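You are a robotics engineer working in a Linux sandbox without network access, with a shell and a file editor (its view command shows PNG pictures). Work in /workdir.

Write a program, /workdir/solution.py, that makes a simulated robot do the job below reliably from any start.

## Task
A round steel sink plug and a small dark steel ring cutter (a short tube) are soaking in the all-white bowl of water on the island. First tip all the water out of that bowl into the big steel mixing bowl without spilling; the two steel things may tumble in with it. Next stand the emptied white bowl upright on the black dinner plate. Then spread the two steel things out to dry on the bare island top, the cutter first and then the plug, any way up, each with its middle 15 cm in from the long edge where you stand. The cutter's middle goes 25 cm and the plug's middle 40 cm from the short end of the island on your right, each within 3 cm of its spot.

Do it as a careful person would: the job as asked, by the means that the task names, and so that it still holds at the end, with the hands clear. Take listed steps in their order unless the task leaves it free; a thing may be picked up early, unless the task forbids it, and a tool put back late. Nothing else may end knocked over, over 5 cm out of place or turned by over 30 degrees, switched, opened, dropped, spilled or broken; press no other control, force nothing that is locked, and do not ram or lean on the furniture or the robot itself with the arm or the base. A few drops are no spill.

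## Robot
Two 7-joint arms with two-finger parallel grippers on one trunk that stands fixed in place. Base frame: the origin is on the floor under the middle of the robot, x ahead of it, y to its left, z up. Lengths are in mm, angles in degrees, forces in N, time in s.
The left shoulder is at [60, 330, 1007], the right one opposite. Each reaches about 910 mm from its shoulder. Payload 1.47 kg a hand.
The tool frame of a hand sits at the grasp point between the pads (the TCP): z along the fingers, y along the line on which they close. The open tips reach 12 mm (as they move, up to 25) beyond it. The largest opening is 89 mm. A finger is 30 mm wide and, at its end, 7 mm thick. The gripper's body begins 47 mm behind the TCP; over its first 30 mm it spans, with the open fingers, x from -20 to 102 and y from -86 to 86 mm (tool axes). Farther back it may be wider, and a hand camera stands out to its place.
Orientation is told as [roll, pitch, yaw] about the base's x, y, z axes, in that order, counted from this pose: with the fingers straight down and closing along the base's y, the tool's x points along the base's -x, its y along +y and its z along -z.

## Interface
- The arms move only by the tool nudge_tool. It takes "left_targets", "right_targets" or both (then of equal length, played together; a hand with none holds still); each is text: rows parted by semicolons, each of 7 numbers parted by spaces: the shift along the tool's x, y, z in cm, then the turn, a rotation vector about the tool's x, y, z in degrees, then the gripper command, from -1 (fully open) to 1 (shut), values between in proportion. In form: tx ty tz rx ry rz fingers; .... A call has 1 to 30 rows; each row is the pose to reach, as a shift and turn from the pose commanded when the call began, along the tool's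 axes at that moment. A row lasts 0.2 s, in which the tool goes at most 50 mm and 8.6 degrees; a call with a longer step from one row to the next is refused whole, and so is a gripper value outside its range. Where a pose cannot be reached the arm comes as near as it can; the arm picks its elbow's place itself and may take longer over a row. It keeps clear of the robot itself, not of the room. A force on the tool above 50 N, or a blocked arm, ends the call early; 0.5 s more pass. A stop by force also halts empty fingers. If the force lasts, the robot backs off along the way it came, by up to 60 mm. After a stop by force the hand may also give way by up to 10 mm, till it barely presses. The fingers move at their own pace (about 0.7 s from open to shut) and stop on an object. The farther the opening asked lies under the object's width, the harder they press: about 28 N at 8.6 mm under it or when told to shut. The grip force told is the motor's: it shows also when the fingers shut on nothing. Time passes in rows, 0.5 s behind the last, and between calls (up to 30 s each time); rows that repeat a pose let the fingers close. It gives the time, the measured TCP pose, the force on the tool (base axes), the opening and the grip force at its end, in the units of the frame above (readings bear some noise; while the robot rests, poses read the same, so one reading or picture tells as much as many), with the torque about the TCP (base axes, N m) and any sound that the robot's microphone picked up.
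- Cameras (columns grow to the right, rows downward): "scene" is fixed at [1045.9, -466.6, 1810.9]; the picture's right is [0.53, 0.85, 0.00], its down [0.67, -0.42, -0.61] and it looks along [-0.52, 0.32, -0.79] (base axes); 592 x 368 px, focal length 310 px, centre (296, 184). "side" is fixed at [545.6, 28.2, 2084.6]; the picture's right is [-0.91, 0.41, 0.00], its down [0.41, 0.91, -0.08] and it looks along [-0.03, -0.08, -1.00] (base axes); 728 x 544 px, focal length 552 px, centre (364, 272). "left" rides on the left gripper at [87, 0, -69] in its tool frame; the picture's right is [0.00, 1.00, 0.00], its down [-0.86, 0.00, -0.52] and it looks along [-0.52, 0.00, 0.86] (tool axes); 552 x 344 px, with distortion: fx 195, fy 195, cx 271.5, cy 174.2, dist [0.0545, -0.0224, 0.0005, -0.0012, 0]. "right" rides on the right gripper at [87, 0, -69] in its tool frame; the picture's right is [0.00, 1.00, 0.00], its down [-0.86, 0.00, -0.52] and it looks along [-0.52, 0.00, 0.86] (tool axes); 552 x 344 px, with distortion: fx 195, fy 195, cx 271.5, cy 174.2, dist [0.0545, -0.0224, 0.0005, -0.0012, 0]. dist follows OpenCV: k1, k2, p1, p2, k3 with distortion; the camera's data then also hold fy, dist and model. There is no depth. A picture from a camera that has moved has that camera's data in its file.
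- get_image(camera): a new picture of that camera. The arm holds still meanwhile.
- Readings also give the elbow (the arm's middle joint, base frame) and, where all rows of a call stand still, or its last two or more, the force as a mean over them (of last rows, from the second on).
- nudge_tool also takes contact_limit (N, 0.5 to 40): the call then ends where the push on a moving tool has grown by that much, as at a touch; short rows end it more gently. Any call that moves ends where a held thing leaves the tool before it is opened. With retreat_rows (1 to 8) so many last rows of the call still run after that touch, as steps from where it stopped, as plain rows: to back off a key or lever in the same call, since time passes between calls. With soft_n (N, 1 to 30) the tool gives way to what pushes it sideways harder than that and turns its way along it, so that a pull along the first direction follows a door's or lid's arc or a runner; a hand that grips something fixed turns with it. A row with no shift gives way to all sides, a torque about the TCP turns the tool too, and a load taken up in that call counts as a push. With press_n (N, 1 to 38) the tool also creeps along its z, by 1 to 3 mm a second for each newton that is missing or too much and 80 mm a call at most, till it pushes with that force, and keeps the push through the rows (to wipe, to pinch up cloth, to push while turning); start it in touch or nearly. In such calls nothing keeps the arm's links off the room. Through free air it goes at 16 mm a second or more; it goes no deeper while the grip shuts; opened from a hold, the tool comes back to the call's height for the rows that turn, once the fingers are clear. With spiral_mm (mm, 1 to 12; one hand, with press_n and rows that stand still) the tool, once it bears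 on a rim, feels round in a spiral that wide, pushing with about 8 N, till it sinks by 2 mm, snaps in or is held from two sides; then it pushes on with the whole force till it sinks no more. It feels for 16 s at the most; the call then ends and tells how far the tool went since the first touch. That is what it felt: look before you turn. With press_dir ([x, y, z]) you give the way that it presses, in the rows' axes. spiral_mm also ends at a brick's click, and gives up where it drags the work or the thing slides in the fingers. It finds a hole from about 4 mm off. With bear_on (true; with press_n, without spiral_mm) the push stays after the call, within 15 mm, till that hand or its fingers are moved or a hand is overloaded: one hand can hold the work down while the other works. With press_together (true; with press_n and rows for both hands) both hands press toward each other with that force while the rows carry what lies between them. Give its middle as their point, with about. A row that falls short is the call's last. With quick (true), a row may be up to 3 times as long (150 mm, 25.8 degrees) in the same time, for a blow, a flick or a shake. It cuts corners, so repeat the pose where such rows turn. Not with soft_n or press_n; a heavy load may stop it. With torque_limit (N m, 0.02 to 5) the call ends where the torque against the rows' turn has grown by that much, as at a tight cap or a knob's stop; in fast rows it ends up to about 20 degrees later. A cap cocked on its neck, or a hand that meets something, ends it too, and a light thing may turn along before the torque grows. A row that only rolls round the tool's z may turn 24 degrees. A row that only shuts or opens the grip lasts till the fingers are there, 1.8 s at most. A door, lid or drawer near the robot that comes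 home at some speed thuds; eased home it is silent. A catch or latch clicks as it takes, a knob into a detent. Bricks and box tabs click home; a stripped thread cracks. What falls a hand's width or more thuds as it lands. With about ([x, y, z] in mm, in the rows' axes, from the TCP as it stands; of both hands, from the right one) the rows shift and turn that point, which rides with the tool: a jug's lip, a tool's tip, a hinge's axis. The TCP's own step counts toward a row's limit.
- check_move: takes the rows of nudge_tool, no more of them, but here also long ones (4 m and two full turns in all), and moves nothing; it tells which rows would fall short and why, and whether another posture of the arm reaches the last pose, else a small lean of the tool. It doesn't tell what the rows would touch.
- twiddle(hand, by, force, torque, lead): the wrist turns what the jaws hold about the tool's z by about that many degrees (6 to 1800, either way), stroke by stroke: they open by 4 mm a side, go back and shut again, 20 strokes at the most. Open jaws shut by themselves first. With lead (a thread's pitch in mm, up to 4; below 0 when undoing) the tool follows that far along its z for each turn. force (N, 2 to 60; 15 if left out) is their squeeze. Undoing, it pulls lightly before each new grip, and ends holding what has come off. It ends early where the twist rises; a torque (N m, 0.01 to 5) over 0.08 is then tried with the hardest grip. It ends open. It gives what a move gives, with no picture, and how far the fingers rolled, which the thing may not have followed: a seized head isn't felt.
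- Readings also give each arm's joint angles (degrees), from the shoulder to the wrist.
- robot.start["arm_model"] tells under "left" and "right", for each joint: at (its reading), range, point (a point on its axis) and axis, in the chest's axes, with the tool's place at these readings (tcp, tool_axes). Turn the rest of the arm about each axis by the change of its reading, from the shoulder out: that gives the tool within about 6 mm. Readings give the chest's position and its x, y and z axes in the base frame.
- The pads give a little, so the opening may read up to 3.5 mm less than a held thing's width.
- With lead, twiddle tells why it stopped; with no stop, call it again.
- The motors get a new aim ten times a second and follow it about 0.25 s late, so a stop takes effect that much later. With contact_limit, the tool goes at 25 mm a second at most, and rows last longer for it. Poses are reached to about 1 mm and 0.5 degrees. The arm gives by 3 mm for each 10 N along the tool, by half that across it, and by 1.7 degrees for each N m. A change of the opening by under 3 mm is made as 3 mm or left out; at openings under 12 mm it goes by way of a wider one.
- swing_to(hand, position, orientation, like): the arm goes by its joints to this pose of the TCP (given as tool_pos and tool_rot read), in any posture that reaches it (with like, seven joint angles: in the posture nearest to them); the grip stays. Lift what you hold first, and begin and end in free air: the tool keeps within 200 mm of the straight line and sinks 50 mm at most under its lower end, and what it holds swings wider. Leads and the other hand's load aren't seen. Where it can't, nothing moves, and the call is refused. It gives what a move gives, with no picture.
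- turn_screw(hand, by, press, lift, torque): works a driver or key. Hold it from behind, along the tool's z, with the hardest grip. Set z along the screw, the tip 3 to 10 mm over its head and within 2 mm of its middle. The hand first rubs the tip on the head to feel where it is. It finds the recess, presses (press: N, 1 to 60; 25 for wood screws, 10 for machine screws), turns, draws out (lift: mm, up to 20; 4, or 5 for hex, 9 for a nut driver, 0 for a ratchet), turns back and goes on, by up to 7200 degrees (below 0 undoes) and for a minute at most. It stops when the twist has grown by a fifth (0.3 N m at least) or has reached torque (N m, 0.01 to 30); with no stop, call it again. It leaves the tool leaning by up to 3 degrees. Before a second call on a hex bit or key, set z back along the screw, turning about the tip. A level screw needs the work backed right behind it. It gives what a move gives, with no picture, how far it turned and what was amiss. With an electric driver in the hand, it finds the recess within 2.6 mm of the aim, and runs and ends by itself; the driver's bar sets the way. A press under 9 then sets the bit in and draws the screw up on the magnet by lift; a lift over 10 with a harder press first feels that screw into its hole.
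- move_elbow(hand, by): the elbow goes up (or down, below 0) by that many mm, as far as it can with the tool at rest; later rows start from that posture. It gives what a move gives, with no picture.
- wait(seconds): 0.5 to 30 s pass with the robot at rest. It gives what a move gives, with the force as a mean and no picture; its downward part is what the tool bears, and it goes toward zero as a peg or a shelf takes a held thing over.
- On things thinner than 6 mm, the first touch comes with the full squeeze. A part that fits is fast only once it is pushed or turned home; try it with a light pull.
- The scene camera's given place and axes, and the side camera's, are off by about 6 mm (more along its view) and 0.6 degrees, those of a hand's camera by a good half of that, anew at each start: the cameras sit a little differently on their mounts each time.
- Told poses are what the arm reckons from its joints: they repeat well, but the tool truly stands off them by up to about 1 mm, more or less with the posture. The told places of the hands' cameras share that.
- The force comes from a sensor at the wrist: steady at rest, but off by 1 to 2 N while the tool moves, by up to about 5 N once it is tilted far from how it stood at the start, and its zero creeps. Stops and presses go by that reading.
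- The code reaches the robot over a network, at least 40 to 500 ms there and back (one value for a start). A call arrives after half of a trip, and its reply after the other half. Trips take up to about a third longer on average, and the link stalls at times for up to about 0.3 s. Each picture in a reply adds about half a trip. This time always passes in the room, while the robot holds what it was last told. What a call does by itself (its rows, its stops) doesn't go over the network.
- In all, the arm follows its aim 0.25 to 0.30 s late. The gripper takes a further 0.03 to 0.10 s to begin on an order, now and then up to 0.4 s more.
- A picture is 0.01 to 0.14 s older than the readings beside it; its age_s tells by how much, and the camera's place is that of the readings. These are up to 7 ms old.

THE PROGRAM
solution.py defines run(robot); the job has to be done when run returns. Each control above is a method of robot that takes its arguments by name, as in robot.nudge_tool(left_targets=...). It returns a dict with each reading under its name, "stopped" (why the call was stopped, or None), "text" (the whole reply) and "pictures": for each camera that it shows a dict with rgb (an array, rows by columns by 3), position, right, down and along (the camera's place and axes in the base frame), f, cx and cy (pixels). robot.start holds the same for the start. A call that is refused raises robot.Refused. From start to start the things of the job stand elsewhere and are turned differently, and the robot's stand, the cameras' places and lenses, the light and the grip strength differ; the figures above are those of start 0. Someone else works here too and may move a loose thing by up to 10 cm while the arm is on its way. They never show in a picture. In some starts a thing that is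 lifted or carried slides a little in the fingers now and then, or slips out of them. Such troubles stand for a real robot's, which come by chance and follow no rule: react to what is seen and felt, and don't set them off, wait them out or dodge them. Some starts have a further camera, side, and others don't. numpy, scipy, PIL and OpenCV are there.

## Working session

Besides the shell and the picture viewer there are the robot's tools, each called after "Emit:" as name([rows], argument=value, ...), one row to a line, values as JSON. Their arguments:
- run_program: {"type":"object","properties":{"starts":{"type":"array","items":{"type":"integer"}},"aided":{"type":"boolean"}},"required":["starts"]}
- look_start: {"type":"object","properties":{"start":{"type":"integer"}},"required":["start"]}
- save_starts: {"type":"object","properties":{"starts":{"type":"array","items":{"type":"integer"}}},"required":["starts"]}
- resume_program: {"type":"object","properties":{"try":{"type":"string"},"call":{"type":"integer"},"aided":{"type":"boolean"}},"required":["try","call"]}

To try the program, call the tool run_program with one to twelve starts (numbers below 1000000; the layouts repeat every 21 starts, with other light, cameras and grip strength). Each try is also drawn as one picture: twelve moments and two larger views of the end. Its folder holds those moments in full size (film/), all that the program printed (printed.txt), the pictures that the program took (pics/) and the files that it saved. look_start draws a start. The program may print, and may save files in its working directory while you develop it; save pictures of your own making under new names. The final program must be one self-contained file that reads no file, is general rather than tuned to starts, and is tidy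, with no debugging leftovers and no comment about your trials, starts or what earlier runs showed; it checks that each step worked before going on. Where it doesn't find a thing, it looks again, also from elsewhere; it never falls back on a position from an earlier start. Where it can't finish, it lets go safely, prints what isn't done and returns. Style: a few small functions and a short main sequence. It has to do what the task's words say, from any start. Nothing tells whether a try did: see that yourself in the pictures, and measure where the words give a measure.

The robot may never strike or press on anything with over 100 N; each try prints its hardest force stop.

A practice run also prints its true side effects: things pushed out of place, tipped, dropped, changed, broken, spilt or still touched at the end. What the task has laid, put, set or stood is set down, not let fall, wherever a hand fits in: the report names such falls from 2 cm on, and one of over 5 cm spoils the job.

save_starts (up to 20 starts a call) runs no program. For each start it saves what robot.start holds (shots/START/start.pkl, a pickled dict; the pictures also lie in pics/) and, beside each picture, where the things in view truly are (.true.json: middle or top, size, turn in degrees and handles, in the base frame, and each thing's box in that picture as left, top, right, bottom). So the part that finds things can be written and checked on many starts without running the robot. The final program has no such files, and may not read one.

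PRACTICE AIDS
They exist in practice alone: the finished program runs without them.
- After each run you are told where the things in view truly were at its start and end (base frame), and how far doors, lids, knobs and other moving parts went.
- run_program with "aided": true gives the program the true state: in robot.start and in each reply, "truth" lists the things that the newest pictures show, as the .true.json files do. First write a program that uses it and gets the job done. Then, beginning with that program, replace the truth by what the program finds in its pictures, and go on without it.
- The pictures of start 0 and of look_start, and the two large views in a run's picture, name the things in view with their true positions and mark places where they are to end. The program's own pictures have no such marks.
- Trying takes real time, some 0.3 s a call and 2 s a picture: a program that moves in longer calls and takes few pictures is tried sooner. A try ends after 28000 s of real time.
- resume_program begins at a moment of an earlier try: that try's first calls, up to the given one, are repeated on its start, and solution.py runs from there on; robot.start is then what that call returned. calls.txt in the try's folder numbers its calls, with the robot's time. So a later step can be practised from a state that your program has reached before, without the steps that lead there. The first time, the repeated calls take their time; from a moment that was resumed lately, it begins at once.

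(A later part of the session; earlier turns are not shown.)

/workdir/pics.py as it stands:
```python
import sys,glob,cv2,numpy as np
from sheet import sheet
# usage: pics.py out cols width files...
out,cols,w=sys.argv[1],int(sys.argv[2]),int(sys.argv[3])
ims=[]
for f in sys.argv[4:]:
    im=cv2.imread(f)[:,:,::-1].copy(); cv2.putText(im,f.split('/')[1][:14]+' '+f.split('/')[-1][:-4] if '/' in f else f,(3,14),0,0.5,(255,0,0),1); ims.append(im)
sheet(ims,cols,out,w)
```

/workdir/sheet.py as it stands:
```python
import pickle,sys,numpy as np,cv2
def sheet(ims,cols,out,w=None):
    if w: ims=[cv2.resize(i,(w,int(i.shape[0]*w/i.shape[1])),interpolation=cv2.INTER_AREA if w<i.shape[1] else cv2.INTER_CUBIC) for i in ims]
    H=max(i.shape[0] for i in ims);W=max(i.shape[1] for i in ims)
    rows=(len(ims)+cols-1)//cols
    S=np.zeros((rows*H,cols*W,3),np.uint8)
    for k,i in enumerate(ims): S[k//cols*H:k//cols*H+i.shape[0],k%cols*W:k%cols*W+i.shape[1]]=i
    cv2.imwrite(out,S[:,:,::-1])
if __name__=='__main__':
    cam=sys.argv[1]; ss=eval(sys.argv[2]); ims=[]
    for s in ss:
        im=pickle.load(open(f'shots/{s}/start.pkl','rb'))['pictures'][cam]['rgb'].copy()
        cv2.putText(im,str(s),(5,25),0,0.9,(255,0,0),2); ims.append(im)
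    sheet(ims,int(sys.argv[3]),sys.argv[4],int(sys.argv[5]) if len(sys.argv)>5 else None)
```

View /workdir/v/a.png

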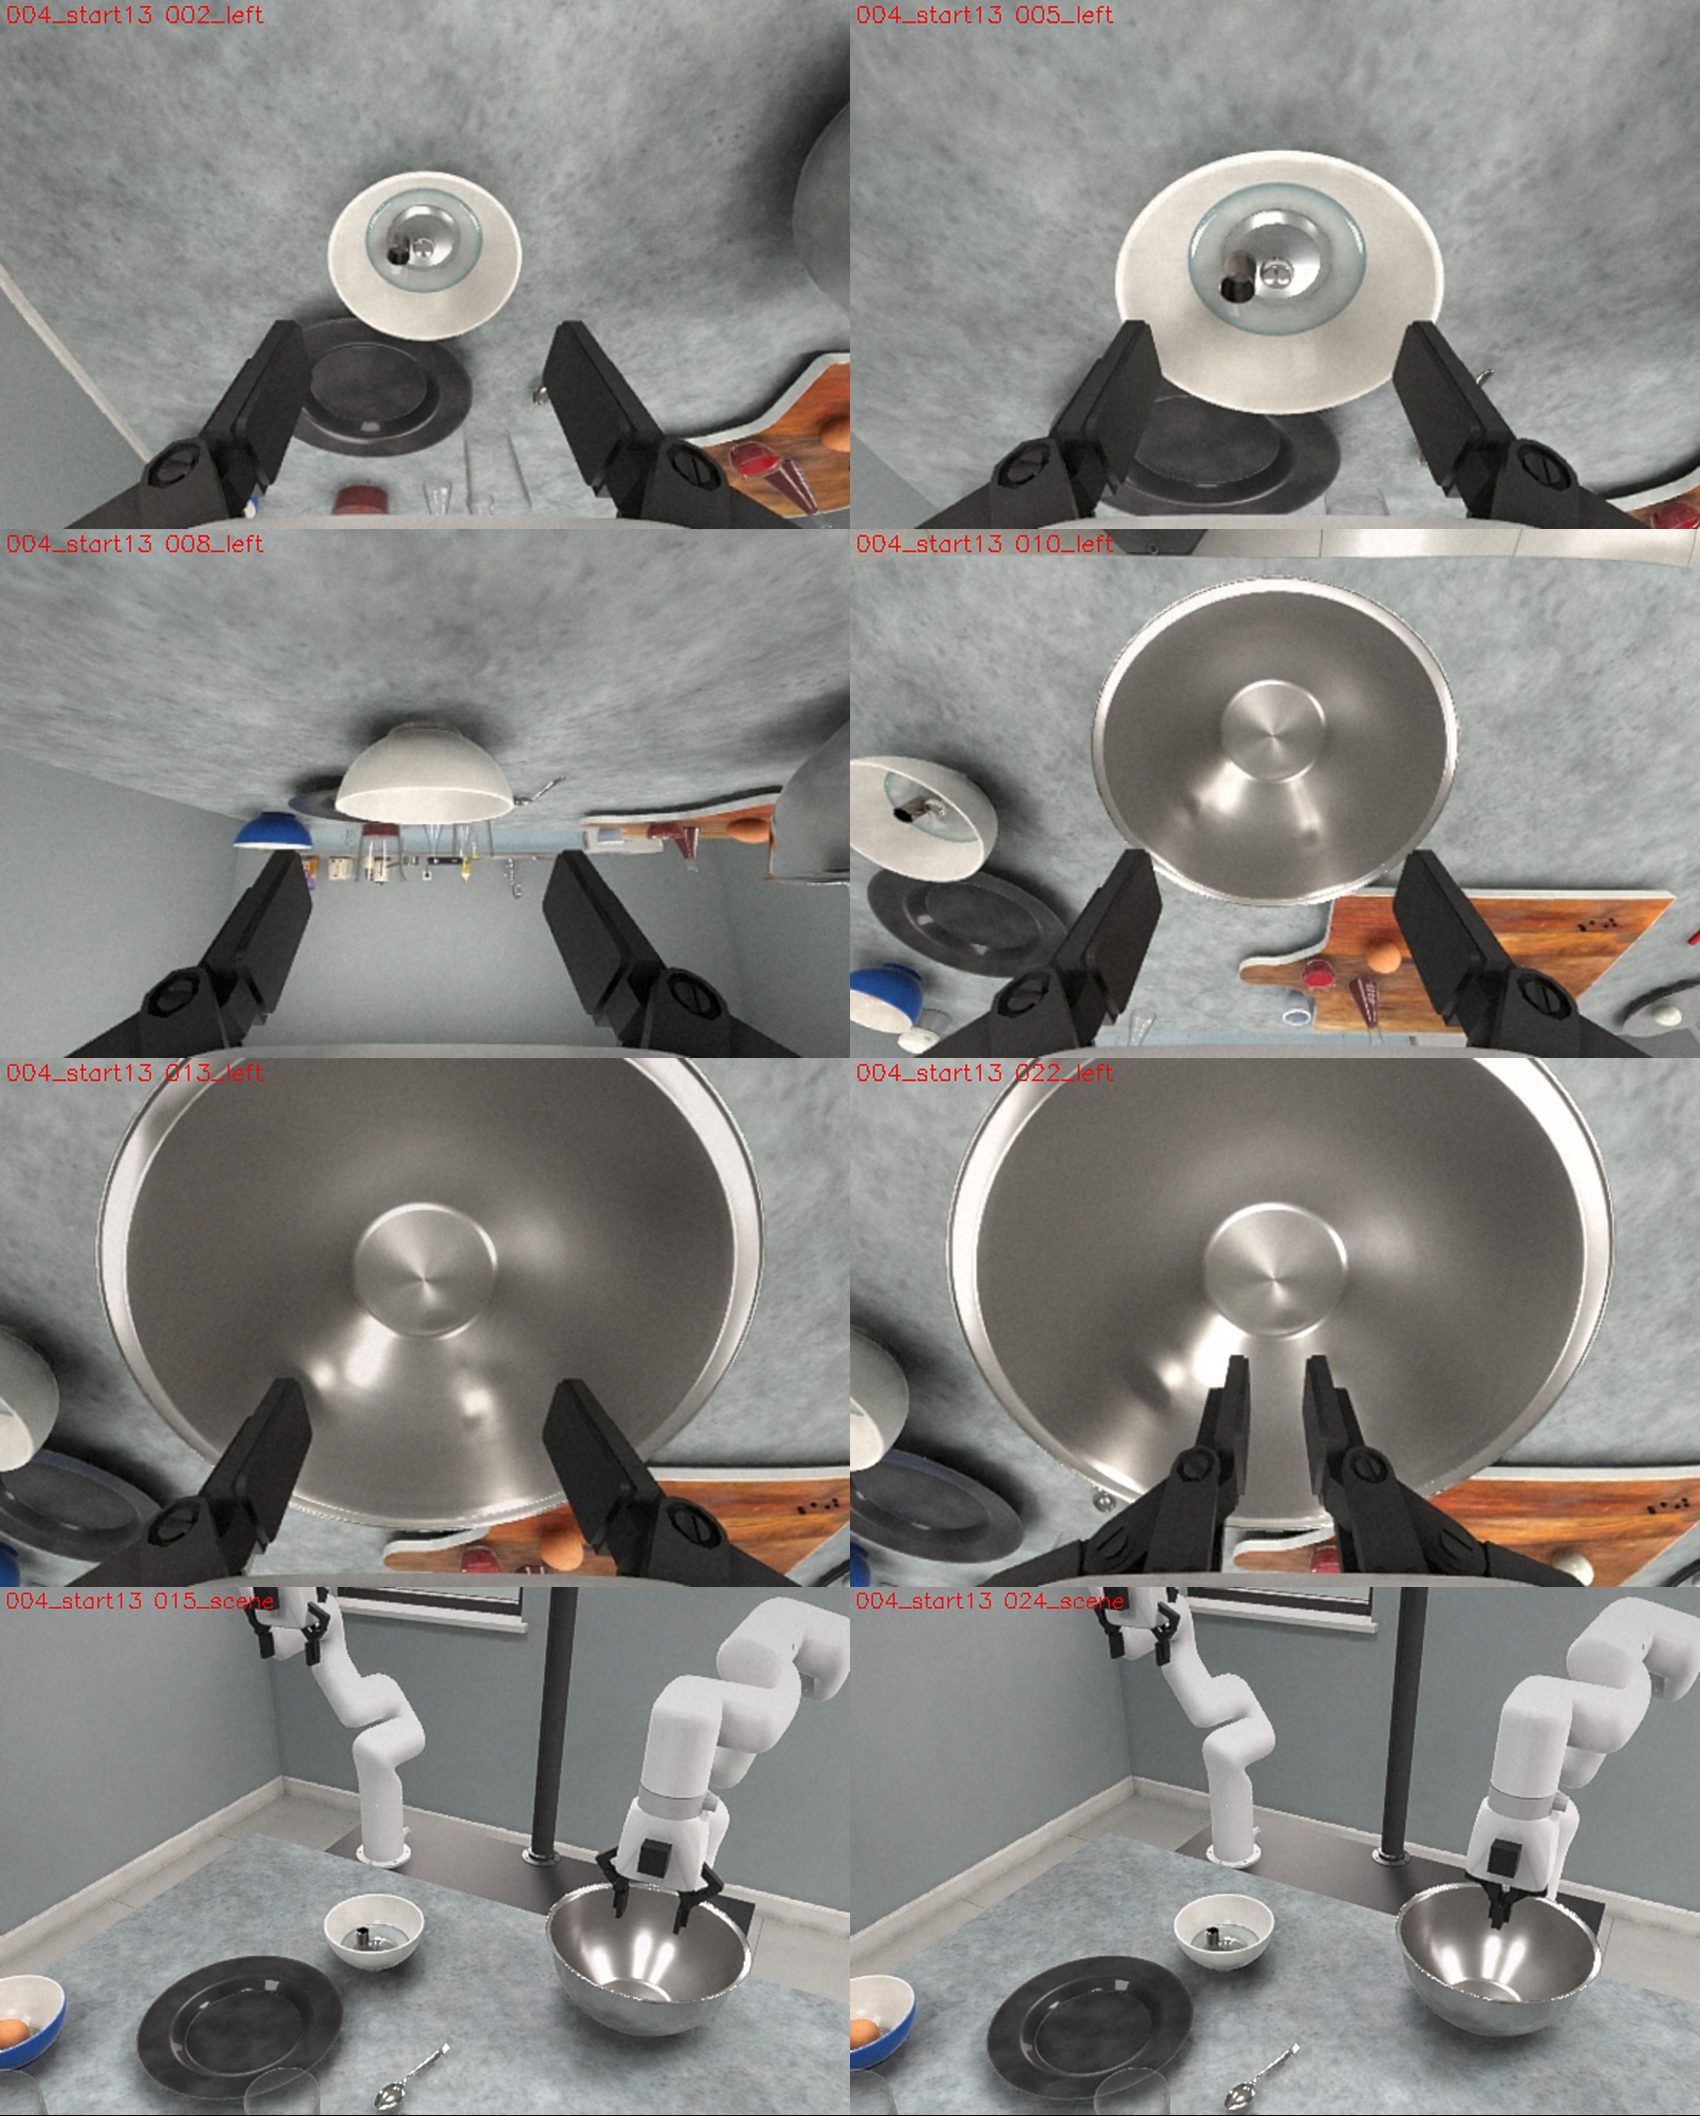

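```bash
cd /workdir; cat > camlib.py <<'E'
import json,cv2,numpy as np
def load(path):
    c=json.load(open(path[:-4]+'.json'))
    for k in ('position','right','down','along','dist'):
        if k in c: c[k]=np.array(c[k],float)
    c['rgb']=cv2.imread(path)[:,:,::-1].copy(); return c
def project(c,P):
    d=np.asarray(P,float)-c['position']; z=d@c['along']; x=d@c['right']/z; y=d@c['down']/z
    if 'dist' in c:
        k1,k2,p1,p2,k3=c['dist']; r2=x*x+y*y; g=1+r2*(k1+r2*(k2+r2*k3))
        x,y=x*g+2*p1*x*y+p2*(r2+2*x*x), y*g+p1*(r2+2*y*y)+2*p2*x*y
    return np.stack([c['cx']+c['f']*x,c['cy']+c.get('fy',c['f'])*y],-1)
def plane(c,o,a,b,n,m,s):
    u,v=np.meshgrid((np.arange(n)-n/2)*s,(np.arange(m)-m/2)*s)
    P=np.array(o)+u[...,None]*np.array(a)+v[...,None]*np.array(b)
    q=project(c,P).astype(np.float32)
    return cv2.remap(c['rgb'],q[...,0],q[...,1],cv2.INTER_CUBIC)
def circ(c,r,n=90):
    t=np.linspace(0,2*np.pi,n); return np.array(c)+r*np.stack([np.cos(t),np.sin(t),0*t],-1)
E
python3 - <<'E'
from camlib import *
from sheet import sheet
P='runs/004_start13/pics/'
def grid(im,s,st=10):
    im=im.copy(); H,W=im.shape[:2]
    for k in range(-20,21):
        for j in range(-20,21):
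            cv2.circle(im,(int(W/2+k*st/s),int(H/2+j*st/s)),2 if k%5==0 and j%5==0 else 1,(255,0,0),-1)
    return im
c=load(P+'008_left.png'); print(c['position'])
a=grid(plane(c,[560,-30,950],[0,1,0],[0,0,-1],800,520,.22),.22)
c=load('shots/11/pics/000_scene.png'); d=np.array([536,533,0])-c['position']; d[2]=0; d/=np.linalg.norm(d)
import glob
c=load(P+'013_left.png')
b=grid(plane(c,[482,345,1025],[0,1,0],[1,0,0],800,520,.36),.36)
e=grid(plane(c,[482,345,902],[0,1,0],[1,0,0],800,520,.22),.22)
c=load(P+'005_left.png')
f=grid(plane(c,[560,-30,930],[0,1,0],[1,0,0],800,520,.18),.18)
sheet([a,b,e,f],2,'v/a.png')
E
```

```text
[ 300.5  -29.3 1018.9]
```

View /workdir/v/a.png

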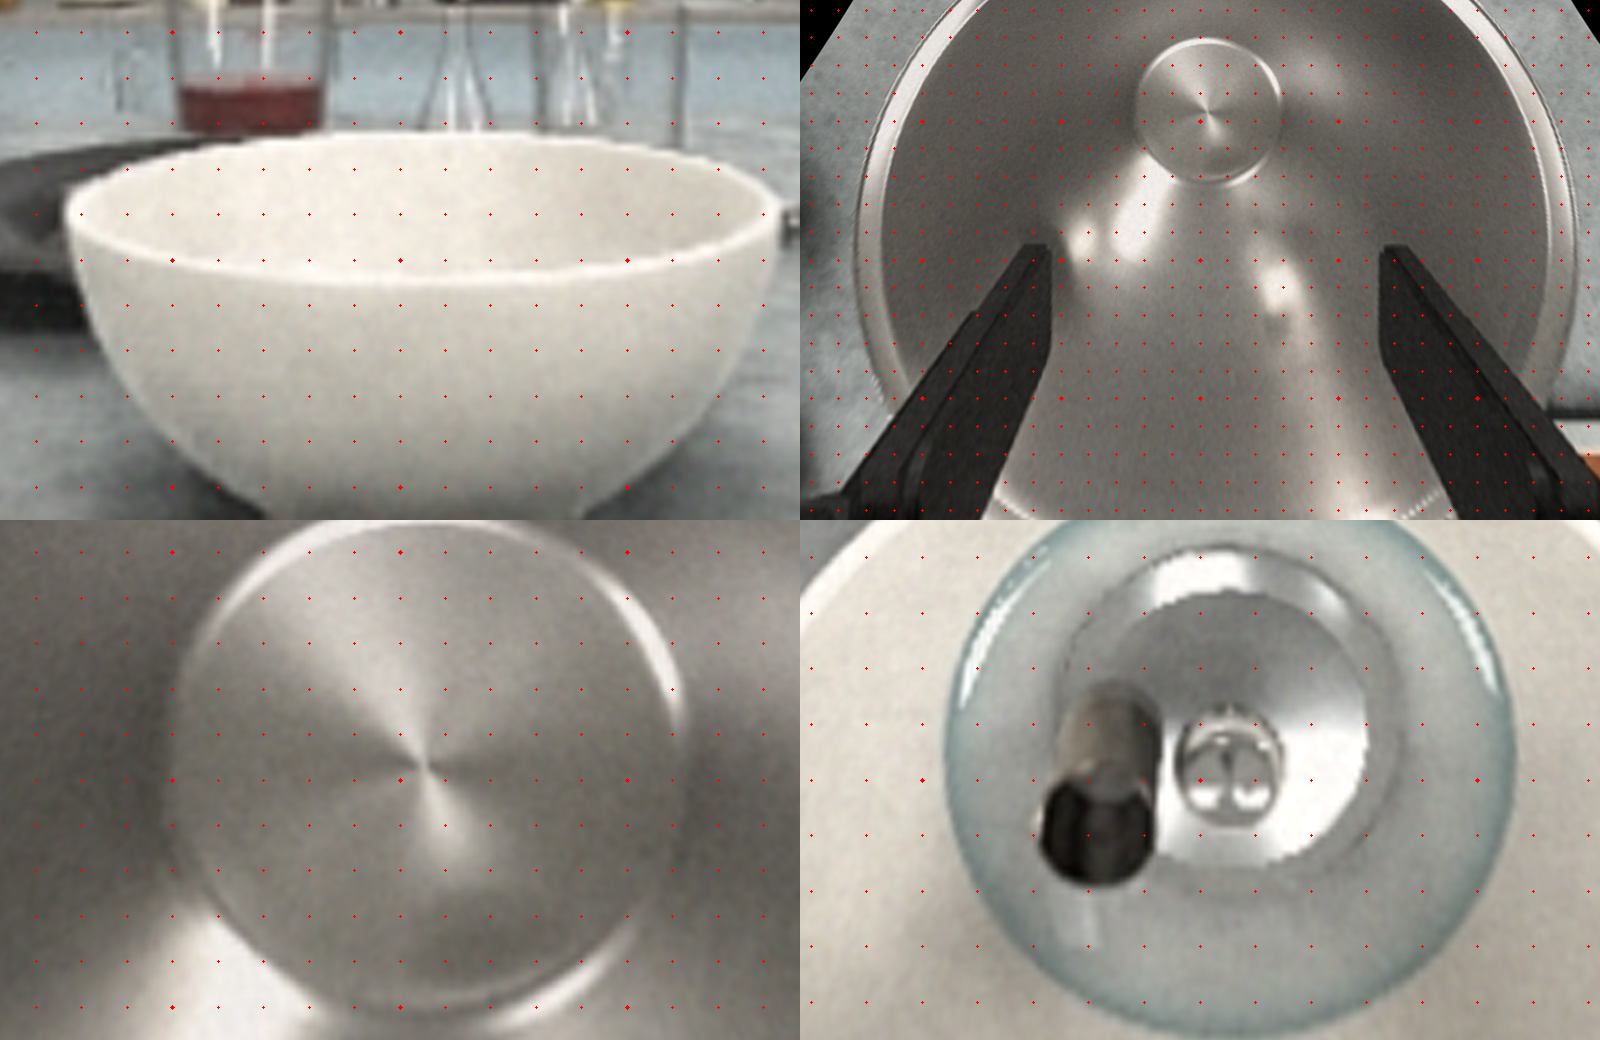

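```bash
cd /workdir; cat > kin.py <<'E'
import numpy as np,pickle
from scipy.spatial.transform import Rotation as Rot
from scipy.optimize import least_squares
class Kin:
    def __init__(s,start,side):
        m=start['arm_model'][side]; s.at=np.array(m['at']); s.rng=np.array(m['range']); s.pt=np.array(m['point']); s.ax=np.array(m['axis']); s.ax/=np.linalg.norm(s.ax,axis=1)[:,None]
        s.tcp=np.array(m['tcp']); s.R=np.array(m['tool_axes']).T; s.c=np.array(start['chest position'])
    def fk(s,q):
        R=np.eye(3);t=s.c.copy();P=[];A=[]
        for p,a,d in zip(s.pt,s.ax,np.radians(q-s.at)):
            P.append(R@p+t);A.append(R@a)
            K=np.array([[0,-a[2],a[1]],[a[2],0,-a[0]],[-a[1],a[0],0]]); Q=np.eye(3)+np.sin(d)*K+(1-np.cos(d))*K@K
            t=t+R@(p-Q@p);R=R@Q
        return R@s.tcp+t,R@s.R,np.array(P),np.array(A)
    def ik(s,q,p,R,it=30):
        q=np.array(q,float)
        for _ in range(it):
            pp,RR,P,A=s.fk(q)
            e=np.r_[(p-pp)/300,Rot.from_matrix(R@RR.T).as_rotvec()]
            if np.linalg.norm(e)<1e-3: break
            J=np.vstack([np.cross(A,pp-P).T/300,A.T])
            dq=np.degrees(J.T@np.linalg.solve(J@J.T+1e-3*np.eye(6),e)); dq*=min(1,10/np.abs(dq).max())
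            q=np.clip(q+dq,s.rng[:,0],s.rng[:,1])
        return q,np.linalg.norm(e)*300
def unit(a): return np.array([np.cos(np.radians(a)),np.sin(np.radians(a)),0])
def turn(axis,deg): return Rot.from_rotvec(np.radians(deg)*np.array(axis,float)).as_matrix()
Z=np.array([0,0,1.])
def down(cam_az):
    x=unit(cam_az); return np.stack([x,np.cross(-Z,x),-Z],1)
def rim(c,az,sgn=1,lean=17,r=70.5,z=960):
    R=turn(unit(az+90),lean)@down(az+90*sgn)
    return np.array([c[0],c[1],z])+r*unit(az),R
E
cat > t1.py <<'E'
from kin import *
import json,glob
def truth(s):
    T={}
    for f in glob.glob(f'shots/{s}/pics/*.true.json'):
        for t in json.load(open(f))['things']: T[t['name']]=np.array(t.get('centre',t.get('top')))
    return T
def path(k,q,p,R):
    p0,R0,_,_=k.fk(q); rv=Rot.from_matrix(R@R0.T).as_rotvec(); w=0
    for f in np.linspace(0,1,12)[1:]:
        q,e=k.ik(q,p0+(p-p0)*f,Rot.from_rotvec(rv*f).as_matrix()@R0); w=max(w,e)
    return q,w
if __name__=='__main__':
  for s in range(21):
    st=pickle.load(open(f'shots/{s}/start.pkl','rb')); T=truth(s); out=[]
    for side,sh in (('left',np.array([60,330,0])),('right',np.array([60,-330,0]))):
        k=Kin(st,side); az=lambda c:np.degrees(np.arctan2(*(c-sh)[1::-1]))
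        b=T['cereal bowl']; pl=T['dinner plate']
        q,w=path(k,k.at,*rim(b,az(b)+180))
        p,R=rim(pl,az(pl)+180,z=1000)
        q2,w2=path(k,q,p,R)
        out.append((side,int(k.at[6]),int(np.linalg.norm((pl-sh)[:2])),int(w),int(w2),q2.round().astype(int).tolist()))
    print(s,out)
E
python3 t1.py
```

```text
0 [('left', -138, 881, 0, 41, [29, 61, 0, 26, 0, 73, -90]), ('right', 163, 803, 0, 0, [-2, 48, 38, 54, -31, 69, 102])]
1 [('left', -138, 858, 0, 22, [27, 60, -1, 28, 1, 74, -90]), ('right', -156, 819, 269, 404, [175, -73, -81, 42, -91, 92, -175])]
2 [('left', -138, 839, 0, 7, [36, 60, 0, 26, 0, 77, -90]), ('right', -137, 696, 281, 296, [141, -80, -68, 90, -90, 98, -175])]
3 [('left', -138, 838, 0, 7, [31, 60, 0, 26, 0, 77, -90]), ('right', -139, 755, 242, 332, [156, -76, -74, 72, -90, 95, -175])]
4 [('left', -147, 792, 0, 0, [33, 40, -14, 61, 11, 63, -95]), ('right', -162, 792, 264, 363, [171, -74, -78, 57, -91, 93, -175])]
5 [('left', -138, 650, 0, 0, [24, 12, -51, 107, 13, 49, -99]), ('right', -123, 1094, 454, 564, [51, 69, 16, 24, -3, 59, -175])]
6 [('left', -137, 792, 0, 0, [34, 40, -16, 61, 12, 63, -95]), ('right', -133, 792, 263, 363, [171, -74, -78, 57, -91, 93, -175])]
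7 [('left', -140, 792, 0, 0, [29, 39, -8, 61, 6, 62, -93]), ('right', 157, 792, 0, 0, [0, 47, 47, 60, -37, 68, 105])]
8 [('left', -137, 858, 0, 22, [27, 60, -2, 27, 2, 75, -90]), ('right', -137, 819, 268, 404, [175, -73, -81, 42, -91, 92, -175])]
9 [('left', -139, 792, 0, 0, [29, 39, -8, 61, 6, 62, -93]), ('right', -134, 792, 264, 364, [171, -74, -78, 57, -91, 93, -175])]
10 [('left', -138, 837, 0, 6, [24, 59, -4, 27, 4, 77, -91]), ('right', -135, 837, 454, 436, [11, 73, 97, 24, -92, 91, -175])]
11 [('left', -138, 838, 0, 7, [31, 60, 1, 26, -1, 77, -90]), ('right', -137, 755, 242, 332, [156, -76, -74, 72, -90, 95, -175])]
12 [('left', -137, 813, 0, 0, [40, 47, 12, 49, -9, 68, -86]), ('right', 146, 575, 0, 0, [-59, -14, 63, 123, 18, 47, 77])]
13 [('left', -137, 838, 0, 7, [31, 60, 1, 26, -1, 77, -90]), ('right', -143, 755, 242, 332, [156, -76, -74, 72, -90, 95, -175])]
14 [('left', -138, 858, 0, 22, [27, 60, -1, 28, 1, 74, -90]), ('right', 157, 819, 0, 0, [3, 56, 46, 42, -40, 75, 102])]
15 [('left', -144, 858, 0, 22, [27, 60, -4, 27, 4, 75, -91]), ('right', -138, 819, 268, 404, [175, -73, -81, 42, -91, 92, -175])]
16 [('left', -137, 837, 0, 6, [24, 59, -4, 27, 4, 76, -91]), ('right', 154, 837, 0, 6, [-153, -64, 158, 19, 21, 81, 87])]
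17 [('left', -136, 838, 0, 7, [31, 60, -1, 26, 1, 77, -90]), ('right', 154, 755, 0, 0, [-16, 39, 50, 75, -35, 63, 108])]
18 [('left', -143, 792, 0, 0, [38, 41, -23, 61, 18, 64, -98]), ('right', -150, 792, 264, 363, [171, -74, -78, 57, -91, 93, -175])]
19 [('left', -137, 838, 0, 7, [31, 60, 0, 26, 0, 77, -90]), ('right', 160, 755, 0, 0, [-10, 35, 41, 76, -27, 60, 104])]
20 [('left', -137, 814, 0, 0, [42, 51, -33, 47, 28, 71, -100]), ('right', -137, 772, 252, 345, [163, -75, -76, 66, -90, 94, -175])]
```

```bash
cd /workdir; cat > base.py <<'E'
import numpy as np, pickle, time
from scipy.spatial.transform import Rotation as Rot
R0=np.diag([-1.,1,-1]); Z=np.array([0,0,1.])
def rot_of(rpy): return Rot.from_euler('xyz',rpy,degrees=True).as_matrix()@R0
def unit(a): return np.array([np.cos(np.radians(a)),np.sin(np.radians(a)),0])
def turn(axis,deg): return Rot.from_rotvec(np.radians(deg)*np.array(axis,float)).as_matrix()
def down(cam_az):
    x=unit(cam_az); return np.stack([x,np.cross(-Z,x),-Z],1)
def bearing(v): return np.degrees(np.arctan2(v[1],v[0]))
def G(mm): return float(np.clip(1-mm/44.5,-1,1))
class Arm:
    def __init__(s,robot,side):
        s.robot,s.side=robot,side; s.last=robot.start; s.sync(); s.grip=-1 if s.last[side+'_finger_gap']>80 else 1 if s.last[side+'_finger_force']>5 else G(s.last[side+'_finger_gap'])
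        s.sh=np.array([60,330 if side=='left' else -330,1007.])
    def sync(s):
        s.p=np.array(s.last[s.side+'_tool_pos']); s.R=rot_of(s.last[s.side+'_tool_rot'])
    def az(s,p): return bearing(np.array(p)-s.sh)
    def rows(s,poses,grip):
        out=[]
        for p,R in poses:
            out.append(' '.join('%.3f'%v for v in [*(s.R.T@(p-s.p)/10),*Rot.from_matrix(s.R.T@R).as_rotvec(degrees=True),grip]))
        return '; '.join(out)
    def play(s,poses,**kw):
        for i in range(0,len(poses),30):
            ch=poses[i:i+30]
            s.last=s.robot.nudge_tool(**{s.side+'_targets':s.rows(ch,s.grip)},**kw)
            s.p,s.R=ch[-1]
            if s.last['stopped']: print('STOP',s.last['stopped']); s.sync(); break
        return s.last
    def go(s,p,R=None,grip=None,step=35,turn=7,ease=False,**kw):
        p=np.array(p,float); R=s.R if R is None else R
        if grip is not None: s.grip=grip
        rv=Rot.from_matrix(R@s.R.T).as_rotvec()
        n=max(1,int(np.ceil((1.57 if ease else 1)*max(np.linalg.norm(p-s.p)/step,np.degrees(np.linalg.norm(rv))/turn))))
        f=np.arange(1,n+1)/n
        if ease: f=(1-np.cos(np.pi*f))/2
        return s.play([(s.p+(p-s.p)*k,Rot.from_rotvec(rv*k).as_matrix()@s.R) for k in f],**kw)
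    def info(s,tag=''):
        r=s.last;h=s.side
        e=np.array(r[h+'_tool_pos'])-s.p; a=np.degrees(Rot.from_matrix(rot_of(r[h+'_tool_rot'])@s.R.T).magnitude())
        extra={k:v for k,v in r.items() if not k.startswith(('left_','right_','chest','left j','right j')) and k not in('text','truth','pictures','clock','stopped')}
        print(tag,r['clock'],'err',e.round(1),round(a,1),'F',r[h+'_wrist_force'],'T',r[h+'_ft_torque'],'gap',r[h+'_finger_gap'],r[h+'_finger_force'],'q',np.round(r[h+'_joint angles']).astype(int).tolist(),extra or '')
def truth(r): return {t['name']:t for t in r['truth']}
def show(r,*names):
    T=truth(r)
    for n in names:
        for k,t in T.items():
            if n in k: print('    ',n,t['centre'],'tilt',t['tilt'],'yaw',t['yaw'],t['foot_top_z'],t.get('handles',''),{a:b for a,b in t.items() if a not in('name','centre','tilt','yaw','foot_top_z','handles','size','box')} or '')
def rim(c,az,sgn=1,lean=17,r=70.5,z=960):
    R=turn(unit(az+90),lean)@down(az+90*sgn)
    return np.array([c[0],c[1],z])+r*unit(az),R
E
cat > e1.py <<'E'
def run(robot):
    T=truth(robot.start); L=Arm(robot,'left')
    b=np.array(T['cereal bowl']['centre']); m=np.array(T['steel mixing bowl']['centre']); pl=np.array(T['dinner plate']['centre'])
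    a=L.az(b)+180
    p,R=rim(b,a,-1,23,66.5,950)
    if abs((bearing(R[:,0])-L.az(b))%360-270)>30: p,R=rim(b,a,1,23,66.5,950)
    L.go(p-R[:,2]*90,R,G(32)); L.info('pre'); robot.get_image(camera='left')
    L.go(p,step=10,contact_limit=6); L.info('in')
    L.go(p,grip=1); L.info('shut'); show(L.last,'cereal'); robot.get_image(camera='left')
    L.go(p+[0,0,30],step=8); L.info('lift'); show(L.last,'cereal','cutter','plug')
    c=np.array([b[0],b[1],968.]); off=p-c
    # carry
    u=L.az(m)+90; Q=turn(Z,u+180-a)
    R1=Q@R; off1=Q@off; U=unit(u); ax=unit(u+90)
    top=np.array([m[0],m[1],1110.])
    L.go(L.p+[0,0,110],step=25,ease=True)
    L.go(top+off1-U*20,R1,step=30,ease=True); L.info('over'); robot.get_image(camera='left')
    lip0=75*U
    def pose(t,lu,lz):
        Tq=turn(ax,t); lip=np.array([m[0],m[1],lz])+U*lu
        return lip+Tq@(off1-lip0),Tq@R1
    K=np.array([[0,55,1110],[15,65,1030],[30,55,990],[45,40,965],[60,20,955],[75,5,952],[90,-5,952],[105,-15,955]])
    for t0 in range(0,105,15):
        ts=np.linspace(t0,t0+15,8)[1:]
        L.play([pose(t,np.interp(t,K[:,0],K[:,1]),np.interp(t,K[:,0],K[:,2])) for t in ts]); L.info(t0+15); show(L.last,'cereal','cutter','plug','mixing')
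        robot.get_image(camera='left'); 
    robot.get_image(camera='scene');robot.get_image(camera='side')
    L.last=robot.wait(seconds=3); L.info('w');show(L.last,'cereal','cutter','plug','mixing')
    L.go(L.p+[0,0,110],ease=True)
    L.go(top+off1-U*20,R1,step=30,ease=True); L.info('back');robot.get_image(camera='left')
    Q=turn(Z,L.az(pl)+180-a); c=np.array([pl[0],pl[1],977.])-unit(L.az(pl))*10
    L.go(c+Q@off+[0,0,100]-unit(L.az(pl))*100,Q@R,ease=True); L.info('near')
    L.go(c+Q@off+[0,0,20],ease=True); L.info('above'); robot.get_image(camera='left');show(L.last,'cereal')
    L.go(c+Q@off-[0,0,15],step=3,contact_limit=3); L.info('down');show(L.last,'cereal')
    L.go(L.p,grip=G(32));L.info('open');show(L.last,'cereal')
    L.go(L.p-L.R[:,2]*80); L.info('out')
    R=turn(unit(L.az(m)-90),25)@down(L.az(m))
    L.go(L.p+[0,0,80]-unit(L.az(pl))*100)
    L.go(np.array([m[0],m[1],1100])-unit(L.az(m))*50,R,-1); L.info('look');r=robot.get_image(camera='left');show(r,'cereal','cutter','plug','mixing')
    L.go(np.array([m[0],m[1],1020])-unit(L.az(m))*30); L.info('look');r=robot.get_image(camera='left')
E
cat base.py e1.py > solution.py
```

```text
(no output)
```

Emit:
run_program(starts=[13], aided=true)

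```text
start 13: the program ran to its end; ended at 73 s after 40 calls; force stops 0; side effects: none; picture: runs/005_start13/film.png
truly, at the start (base frame, mm): cereal bowl middle [560.0, -30.0, 934.0], turned -90.0 degrees; steel mixing bowl middle [482.0, 345.0, 962.0], turned -1.0 degrees; dinner plate middle [780.0, -100.0, 912.0], turned -90.0 degrees; dark steel cookie cutter middle [560.0, -52.0, 930.0], turned -90.0 degrees; concrete island top top [764.0, 630.0, 900.0], turned -90.0 degrees; plug middle [560.0, -30.0, 921.0], turned -90.0 degrees
truly, at the end (base frame, mm): cereal bowl middle [774.0, -98.0, 940.0], turned -84.0 degrees; steel mixing bowl middle [482.0, 345.0, 962.0], turned -1.0 degrees; dinner plate middle [780.0, -100.0, 912.0], turned -90.0 degrees; dark steel cookie cutter middle [449.0, 370.0, 914.0], turned -135.0 degrees; concrete island top top [764.0, 630.0, 900.0], turned -90.0 degrees; plug middle [481.0, 396.0, 932.0], turned 19.0 degrees; teaspoon middle [740.0, 140.0, 907.0], turned -10.0 degrees; brown boiled egg middle [820.0, 516.0, 946.0], turned 112.0 degrees; small glass dish middle [879.0, 425.0, 940.0], turned -90.0 degrees
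truly, parts that move: top right island unit pan drawer slides from 0 (shut) to 685 (open) mm: 0 at the start, 0 to 0 on the way, 0 at the end; middle right island unit pan drawer slides from 0 (shut) to 685 (open) mm: 0 at the start, 0 to 0 on the way, 0 at the end
 1034.0] tilt 105 yaw -9.0 [925.0, 1143.0]  
     cutter [449.0, 370.0, 914.0] tilt 90 yaw -135.0 [901.0, 927.0]  
     plug [481.0, 396.0, 932.0] tilt 29 yaw 19.0 [899.0, 966.0] [[481.0, 391.0, 940.0]] 
     mixing [482.0, 345.0, 962.0] tilt 0 yaw -1.0 [900.0, 1025.0]  
w 42.4 err [-0.   0.4  0.4] 0.1 F [0.5, 0.0, -3.7] T [0.05, 0.01, -0.05] gap 13.6 25.2 q [-10, 11, -28, 110, 67, 118, -40] 
     cereal [484.0, 317.0, 1034.0] tilt 105 yaw -9.0 [926.0, 1143.0]  
     cutter [449.0, 370.0, 914.0] tilt 90 yaw -135.0 [901.0, 927.0]  
     plug [481.0, 396.0, 932.0] tilt 29 yaw 19.0 [899.0, 966.0] [[481.0, 391.0, 940.0]] 
     mixing [482.0, 345.0, 962.0] tilt 0 yaw -1.0 [900.0, 1025.0]  
back 49.8 err [-0.3  0.1 -0.1] 0.4 F [0.2, 0.6, -2.3] T [-0.36, 0.02, 0.01] gap 13.1 24.7 q [10, -4, 11, 102, -20, 91, 24] 
near 56.7 err [-0.2  0.  -0.1] 0.3 F [0.2, -0.2, -2.9] T [0.15, 0.24, 0.0] gap 13.1 25.6 q [15, 20, 19, 86, -9, 52, -85] 
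above 58.7 err [-0.4 -0.4  0.5] 0.3 F [0.3, 0.2, -3.2] T [0.1, 0.22, -0.03] gap 13.1 25.2 q [22, 46, 16, 58, -14, 54, -84] 
     cereal [950.0, -340.0, 934.0] tilt 0 yaw -90.0 [900.0, 968.0]  
STOP stopped in row 11 (left hand): the force on the tool changed by as much as was asked; the commanded pose now lies on the row's line, as far along as the tool got
down 61.9 err [0. 0. 0.] 0.0 F [0.4, -0.2, -1.3] T [0.06, 0.16, 0.01] gap 13.1 24.3 q [21, 46, 16, 62, -15, 51, -83] {'stopped in row 11 (left hand)': "the force on the tool changed by as much as was asked; the commanded pose now lies on the row's line, as far along as the tool got"}
     cereal [950.0, -340.0, 934.0] tilt 0 yaw -90.0 [900.0, 968.0]  
open 63.2 err [ 0.  -0.1 -0.1] 0.6 F [0.3, -0.2, 0.2] T [0.02, 0.05, 0.0] gap 31.5 0.1 q [22, 46, 16, 60, -15, 52, -83] 
     cereal [950.0, -340.0, 934.0] tilt 0 yaw -90.0 [900.0, 968.0]  
out 64.6 err [ 0.3 -0.7 -2.1] 0.7 F [0.6, -0.1, -1.1] T [0.0, 0.04, 0.0] gap 31.5 0.1 q [20, 37, 18, 65, -13, 57, -84] 
look 70.8 err [ 1.7 -0.1  3.6] 0.1 F [-0.1, -0.1, 0.3] T [0.01, 0.02, 0.02] gap 88.3 0.1 q [-13, -41, 8, 138, 8, 58, -6] 
     cereal [774.0, -98.0, 940.0] tilt 0 yaw -84.0 [906.0, 974.0]  
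     cutter [449.0, 370.0, 914.0] tilt 90 yaw -135.0 [901.0, 927.0]  
     plug [481.0, 396.0, 932.0] tilt 29 yaw 19.0 [899.0, 966.0] [[481.0, 391.0, 940.0]] 
     mixing [482.0, 345.0, 962.0] tilt 0 yaw -1.0 [900.0, 1025.0]  
look 72.6 err [1.3 0.2 3.2] 0.5 F [0.4, 0.3, 0.2] T [-0.03, 0.07, -0.01] gap 88.3 0.1 q [-12, -35, 9, 148, 8, 43, -7]
```

```bash
cd /workdir; head -48 runs/005_start13/printed.txt | grep -v mixing| cut -c1-150; P=runs/005_start13/pics; ls $P | grep png | tr '\n' ' '; python3 pics.py v/a.png 4 450 $(ls $P/*.png | grep -v 000_)
```

```text
pre 2.5 err [-0.6  0.2  1.1] 0.3 F [0.3, 0.4, 0.2] T [-0.06, 0.07, -0.03] gap 31.5 0.1 q [30, -9, 6, 124, 2, 42, -92] 
in 7.3 err [ 0.2 -0.5  0. ] 0.2 F [0.3, -0.1, -0.1] T [-0.01, 0.04, 0.0] gap 31.5 0.0 q [29, 3, 7, 125, -1, 29, -89] 
shut 8.7 err [-0.1  0.5 -0.6] 0.3 F [0.1, 1.5, 0.0] T [-0.02, 0.08, 0.07] gap 13.6 24.6 q [29, 3, 7, 125, -1, 29, -89] 
     cereal [562.0, -32.0, 934.0] tilt 1 yaw -91.0 [899.0, 970.0]  
lift 10.7 err [-0.6 -0.3 -0.2] 0.2 F [0.2, -0.1, -4.4] T [0.19, 0.27, -0.01] gap 13.6 25.3 q [29, 0, 7, 123, 0, 34, -90] 
     cereal [561.0, -33.0, 965.0] tilt 1 yaw -91.0 [929.0, 1000.0]  
     cutter [561.0, -55.0, 960.0] tilt 1 yaw -91.0 [945.0, 975.0]  
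     plug [561.0, -32.0, 952.0] tilt 1 yaw -91.0 [938.0, 966.0] [[561.0, -33.0, 961.0]] 
over 19.4 err [-0.1 -0.3  0. ] 0.1 F [0.2, 0.1, -3.8] T [-0.36, 0.04, 0.01] gap 13.6 24.8 q [10, -4, 10, 102, -20, 91, 24] 
15 22.0 err [0.4 0.4 0.3] 0.1 F [-0.1, -0.1, -4.1] T [-0.26, -0.02, 0.02] gap 13.6 24.8 q [7, -8, 5, 112, -7, 78, 16] 
     cereal [484.0, 331.0, 1017.0] tilt 16 yaw 36.0 [956.0, 1078.0]  
     cutter [502.0, 343.0, 1009.0] tilt 16 yaw 35.0 [991.0, 1027.0]  
     plug [484.0, 328.0, 1005.0] tilt 16 yaw 35.0 [979.0, 1031.0] [[484.0, 330.0, 1013.0]] 
30 24.6 err [ 0.1 -0.4 -0.1] 0.2 F [-0.3, -0.3, -4.7] T [-0.21, -0.03, 0.01] gap 13.6 24.7 q [6, -10, -1, 116, 7, 74, 5] 
     cereal [484.0, 319.0, 998.0] tilt 31 yaw 33.0 [916.0, 1080.0]  
     cutter [502.0, 329.0, 987.0] tilt 31 yaw 32.0 [967.0, 1007.0]  
     plug [484.0, 313.0, 987.0] tilt 31 yaw 32.0 [951.0, 1022.0] [[484.0, 318.0, 994.0]] 
45 27.1 err [0.2 0.2 0.5] 0.2 F [0.2, -0.1, -5.1] T [-0.18, 0.03, 0.0] gap 13.6 24.9 q [4, -11, -7, 117, 21, 75, -6] 
     cereal [484.0, 310.0, 993.0] tilt 46 yaw 28.0 [896.0, 1091.0]  
     cutter [486.0, 331.0, 965.0] tilt 113 yaw 29.0 [946.0, 984.0]  
     plug [485.0, 301.0, 984.0] tilt 46 yaw 27.0 [941.0, 1027.0] [[485.0, 307.0, 990.0]] 
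60 29.7 err [ 0.1  0.6 -0.2] 0.3 F [0.2, -0.3, -4.6] T [-0.1, 0.02, -0.02] gap 13.6 24.7 q [2, -9, -14, 116, 34, 82, -17] 
     cereal [485.0, 300.0, 1001.0] tilt 60 yaw 20.0 [895.0, 1108.0]  
     cutter [487.0, 313.0, 969.0] tilt 127 yaw 36.0 [949.0, 989.0]  
     plug [485.0, 289.0, 995.0] tilt 60 yaw 20.0 [947.0, 1043.0] [[485.0, 297.0, 999.0]] 
75 32.3 err [0.1 0.5 0.5] 0.0 F [-0.1, -0.3, -4.8] T [-0.07, -0.02, 0.02] gap 13.6 25.3 q [0, -5, -20, 114, 47, 91, -26] 
     cereal [485.0, 299.0, 1014.0] tilt 75 yaw 11.0 [906.0, 1123.0]  
     cutter [489.0, 324.0, 967.0] tilt 100 yaw 35.0 [950.0, 984.0]  
     plug [485.0, 287.0, 1010.0] tilt 75 yaw 11.0 [961.0, 1059.0] [[485.0, 296.0, 1013.0]] 
90 34.8 err [-0.   0.4  0.4] 0.1 F [0.3, 0.1, -4.6] T [-0.05, 0.02, -0.04] gap 13.6 25.2 q [-5, 2, -25, 112, 57, 104, -34] 
     cereal [484.0, 307.0, 1025.0] tilt 90 yaw 1.0 [922.0, 1129.0]  
     cutter [456.0, 375.0, 914.0] tilt 90 yaw -122.0 [901.0, 927.0]  
     plug [485.0, 295.0, 1025.0] tilt 91 yaw 1.0 [977.0, 1072.0] [[484.0, 304.0, 1024.0]] 
105 37.4 err [0.8 0.2 0.4] 0.1 F [0.8, -0.1, -3.8] T [0.04, 0.01, -0.08] gap 13.6 24.6 q [-10, 11, -28, 110, 67, 118, -40] 
     cereal [485.0, 317.0, 1034.0] tilt 105 yaw -9.0 [925.0, 1143.0]  
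     cutter [449.0, 370.0, 914.0] tilt 90 yaw -135.0 [901.0, 927.0]  
     plug [481.0, 396.0, 932.0] tilt 29 yaw 19.0 [899.0, 966.0] [[481.0, 391.0, 940.0]] 
w 42.4 err [-0.   0.4  0.4] 0.1 F [0.5, 0.0, -3.7] T [0.05, 0.01, -0.05] gap 13.6 25.2 q [-10, 11, -28, 110, 67, 118, -40] 
     cereal [484.0, 317.0, 1034.0] tilt 105 yaw -9.0 [926.0, 1143.0]  
     cutter [449.0, 370.0, 914.0] tilt 90 yaw -135.0 [901.0, 927.0]  
     plug [481.0, 396.0, 932.0] tilt 29 yaw 19.0 [899.0, 966.0] [[481.0, 391.0, 940.0]] 
000_left.png 000_right.png 000_scene.png 000_side.png 002_left.png 006_left.png 012_left.png 014_left.png 017_left.png 019_left.png 022_left.png 024_left.png 027_left.png 029_left.png 030_scene.png 031_side.png 037_left.png 041_left.png 049_left.png 051_left.png 
```

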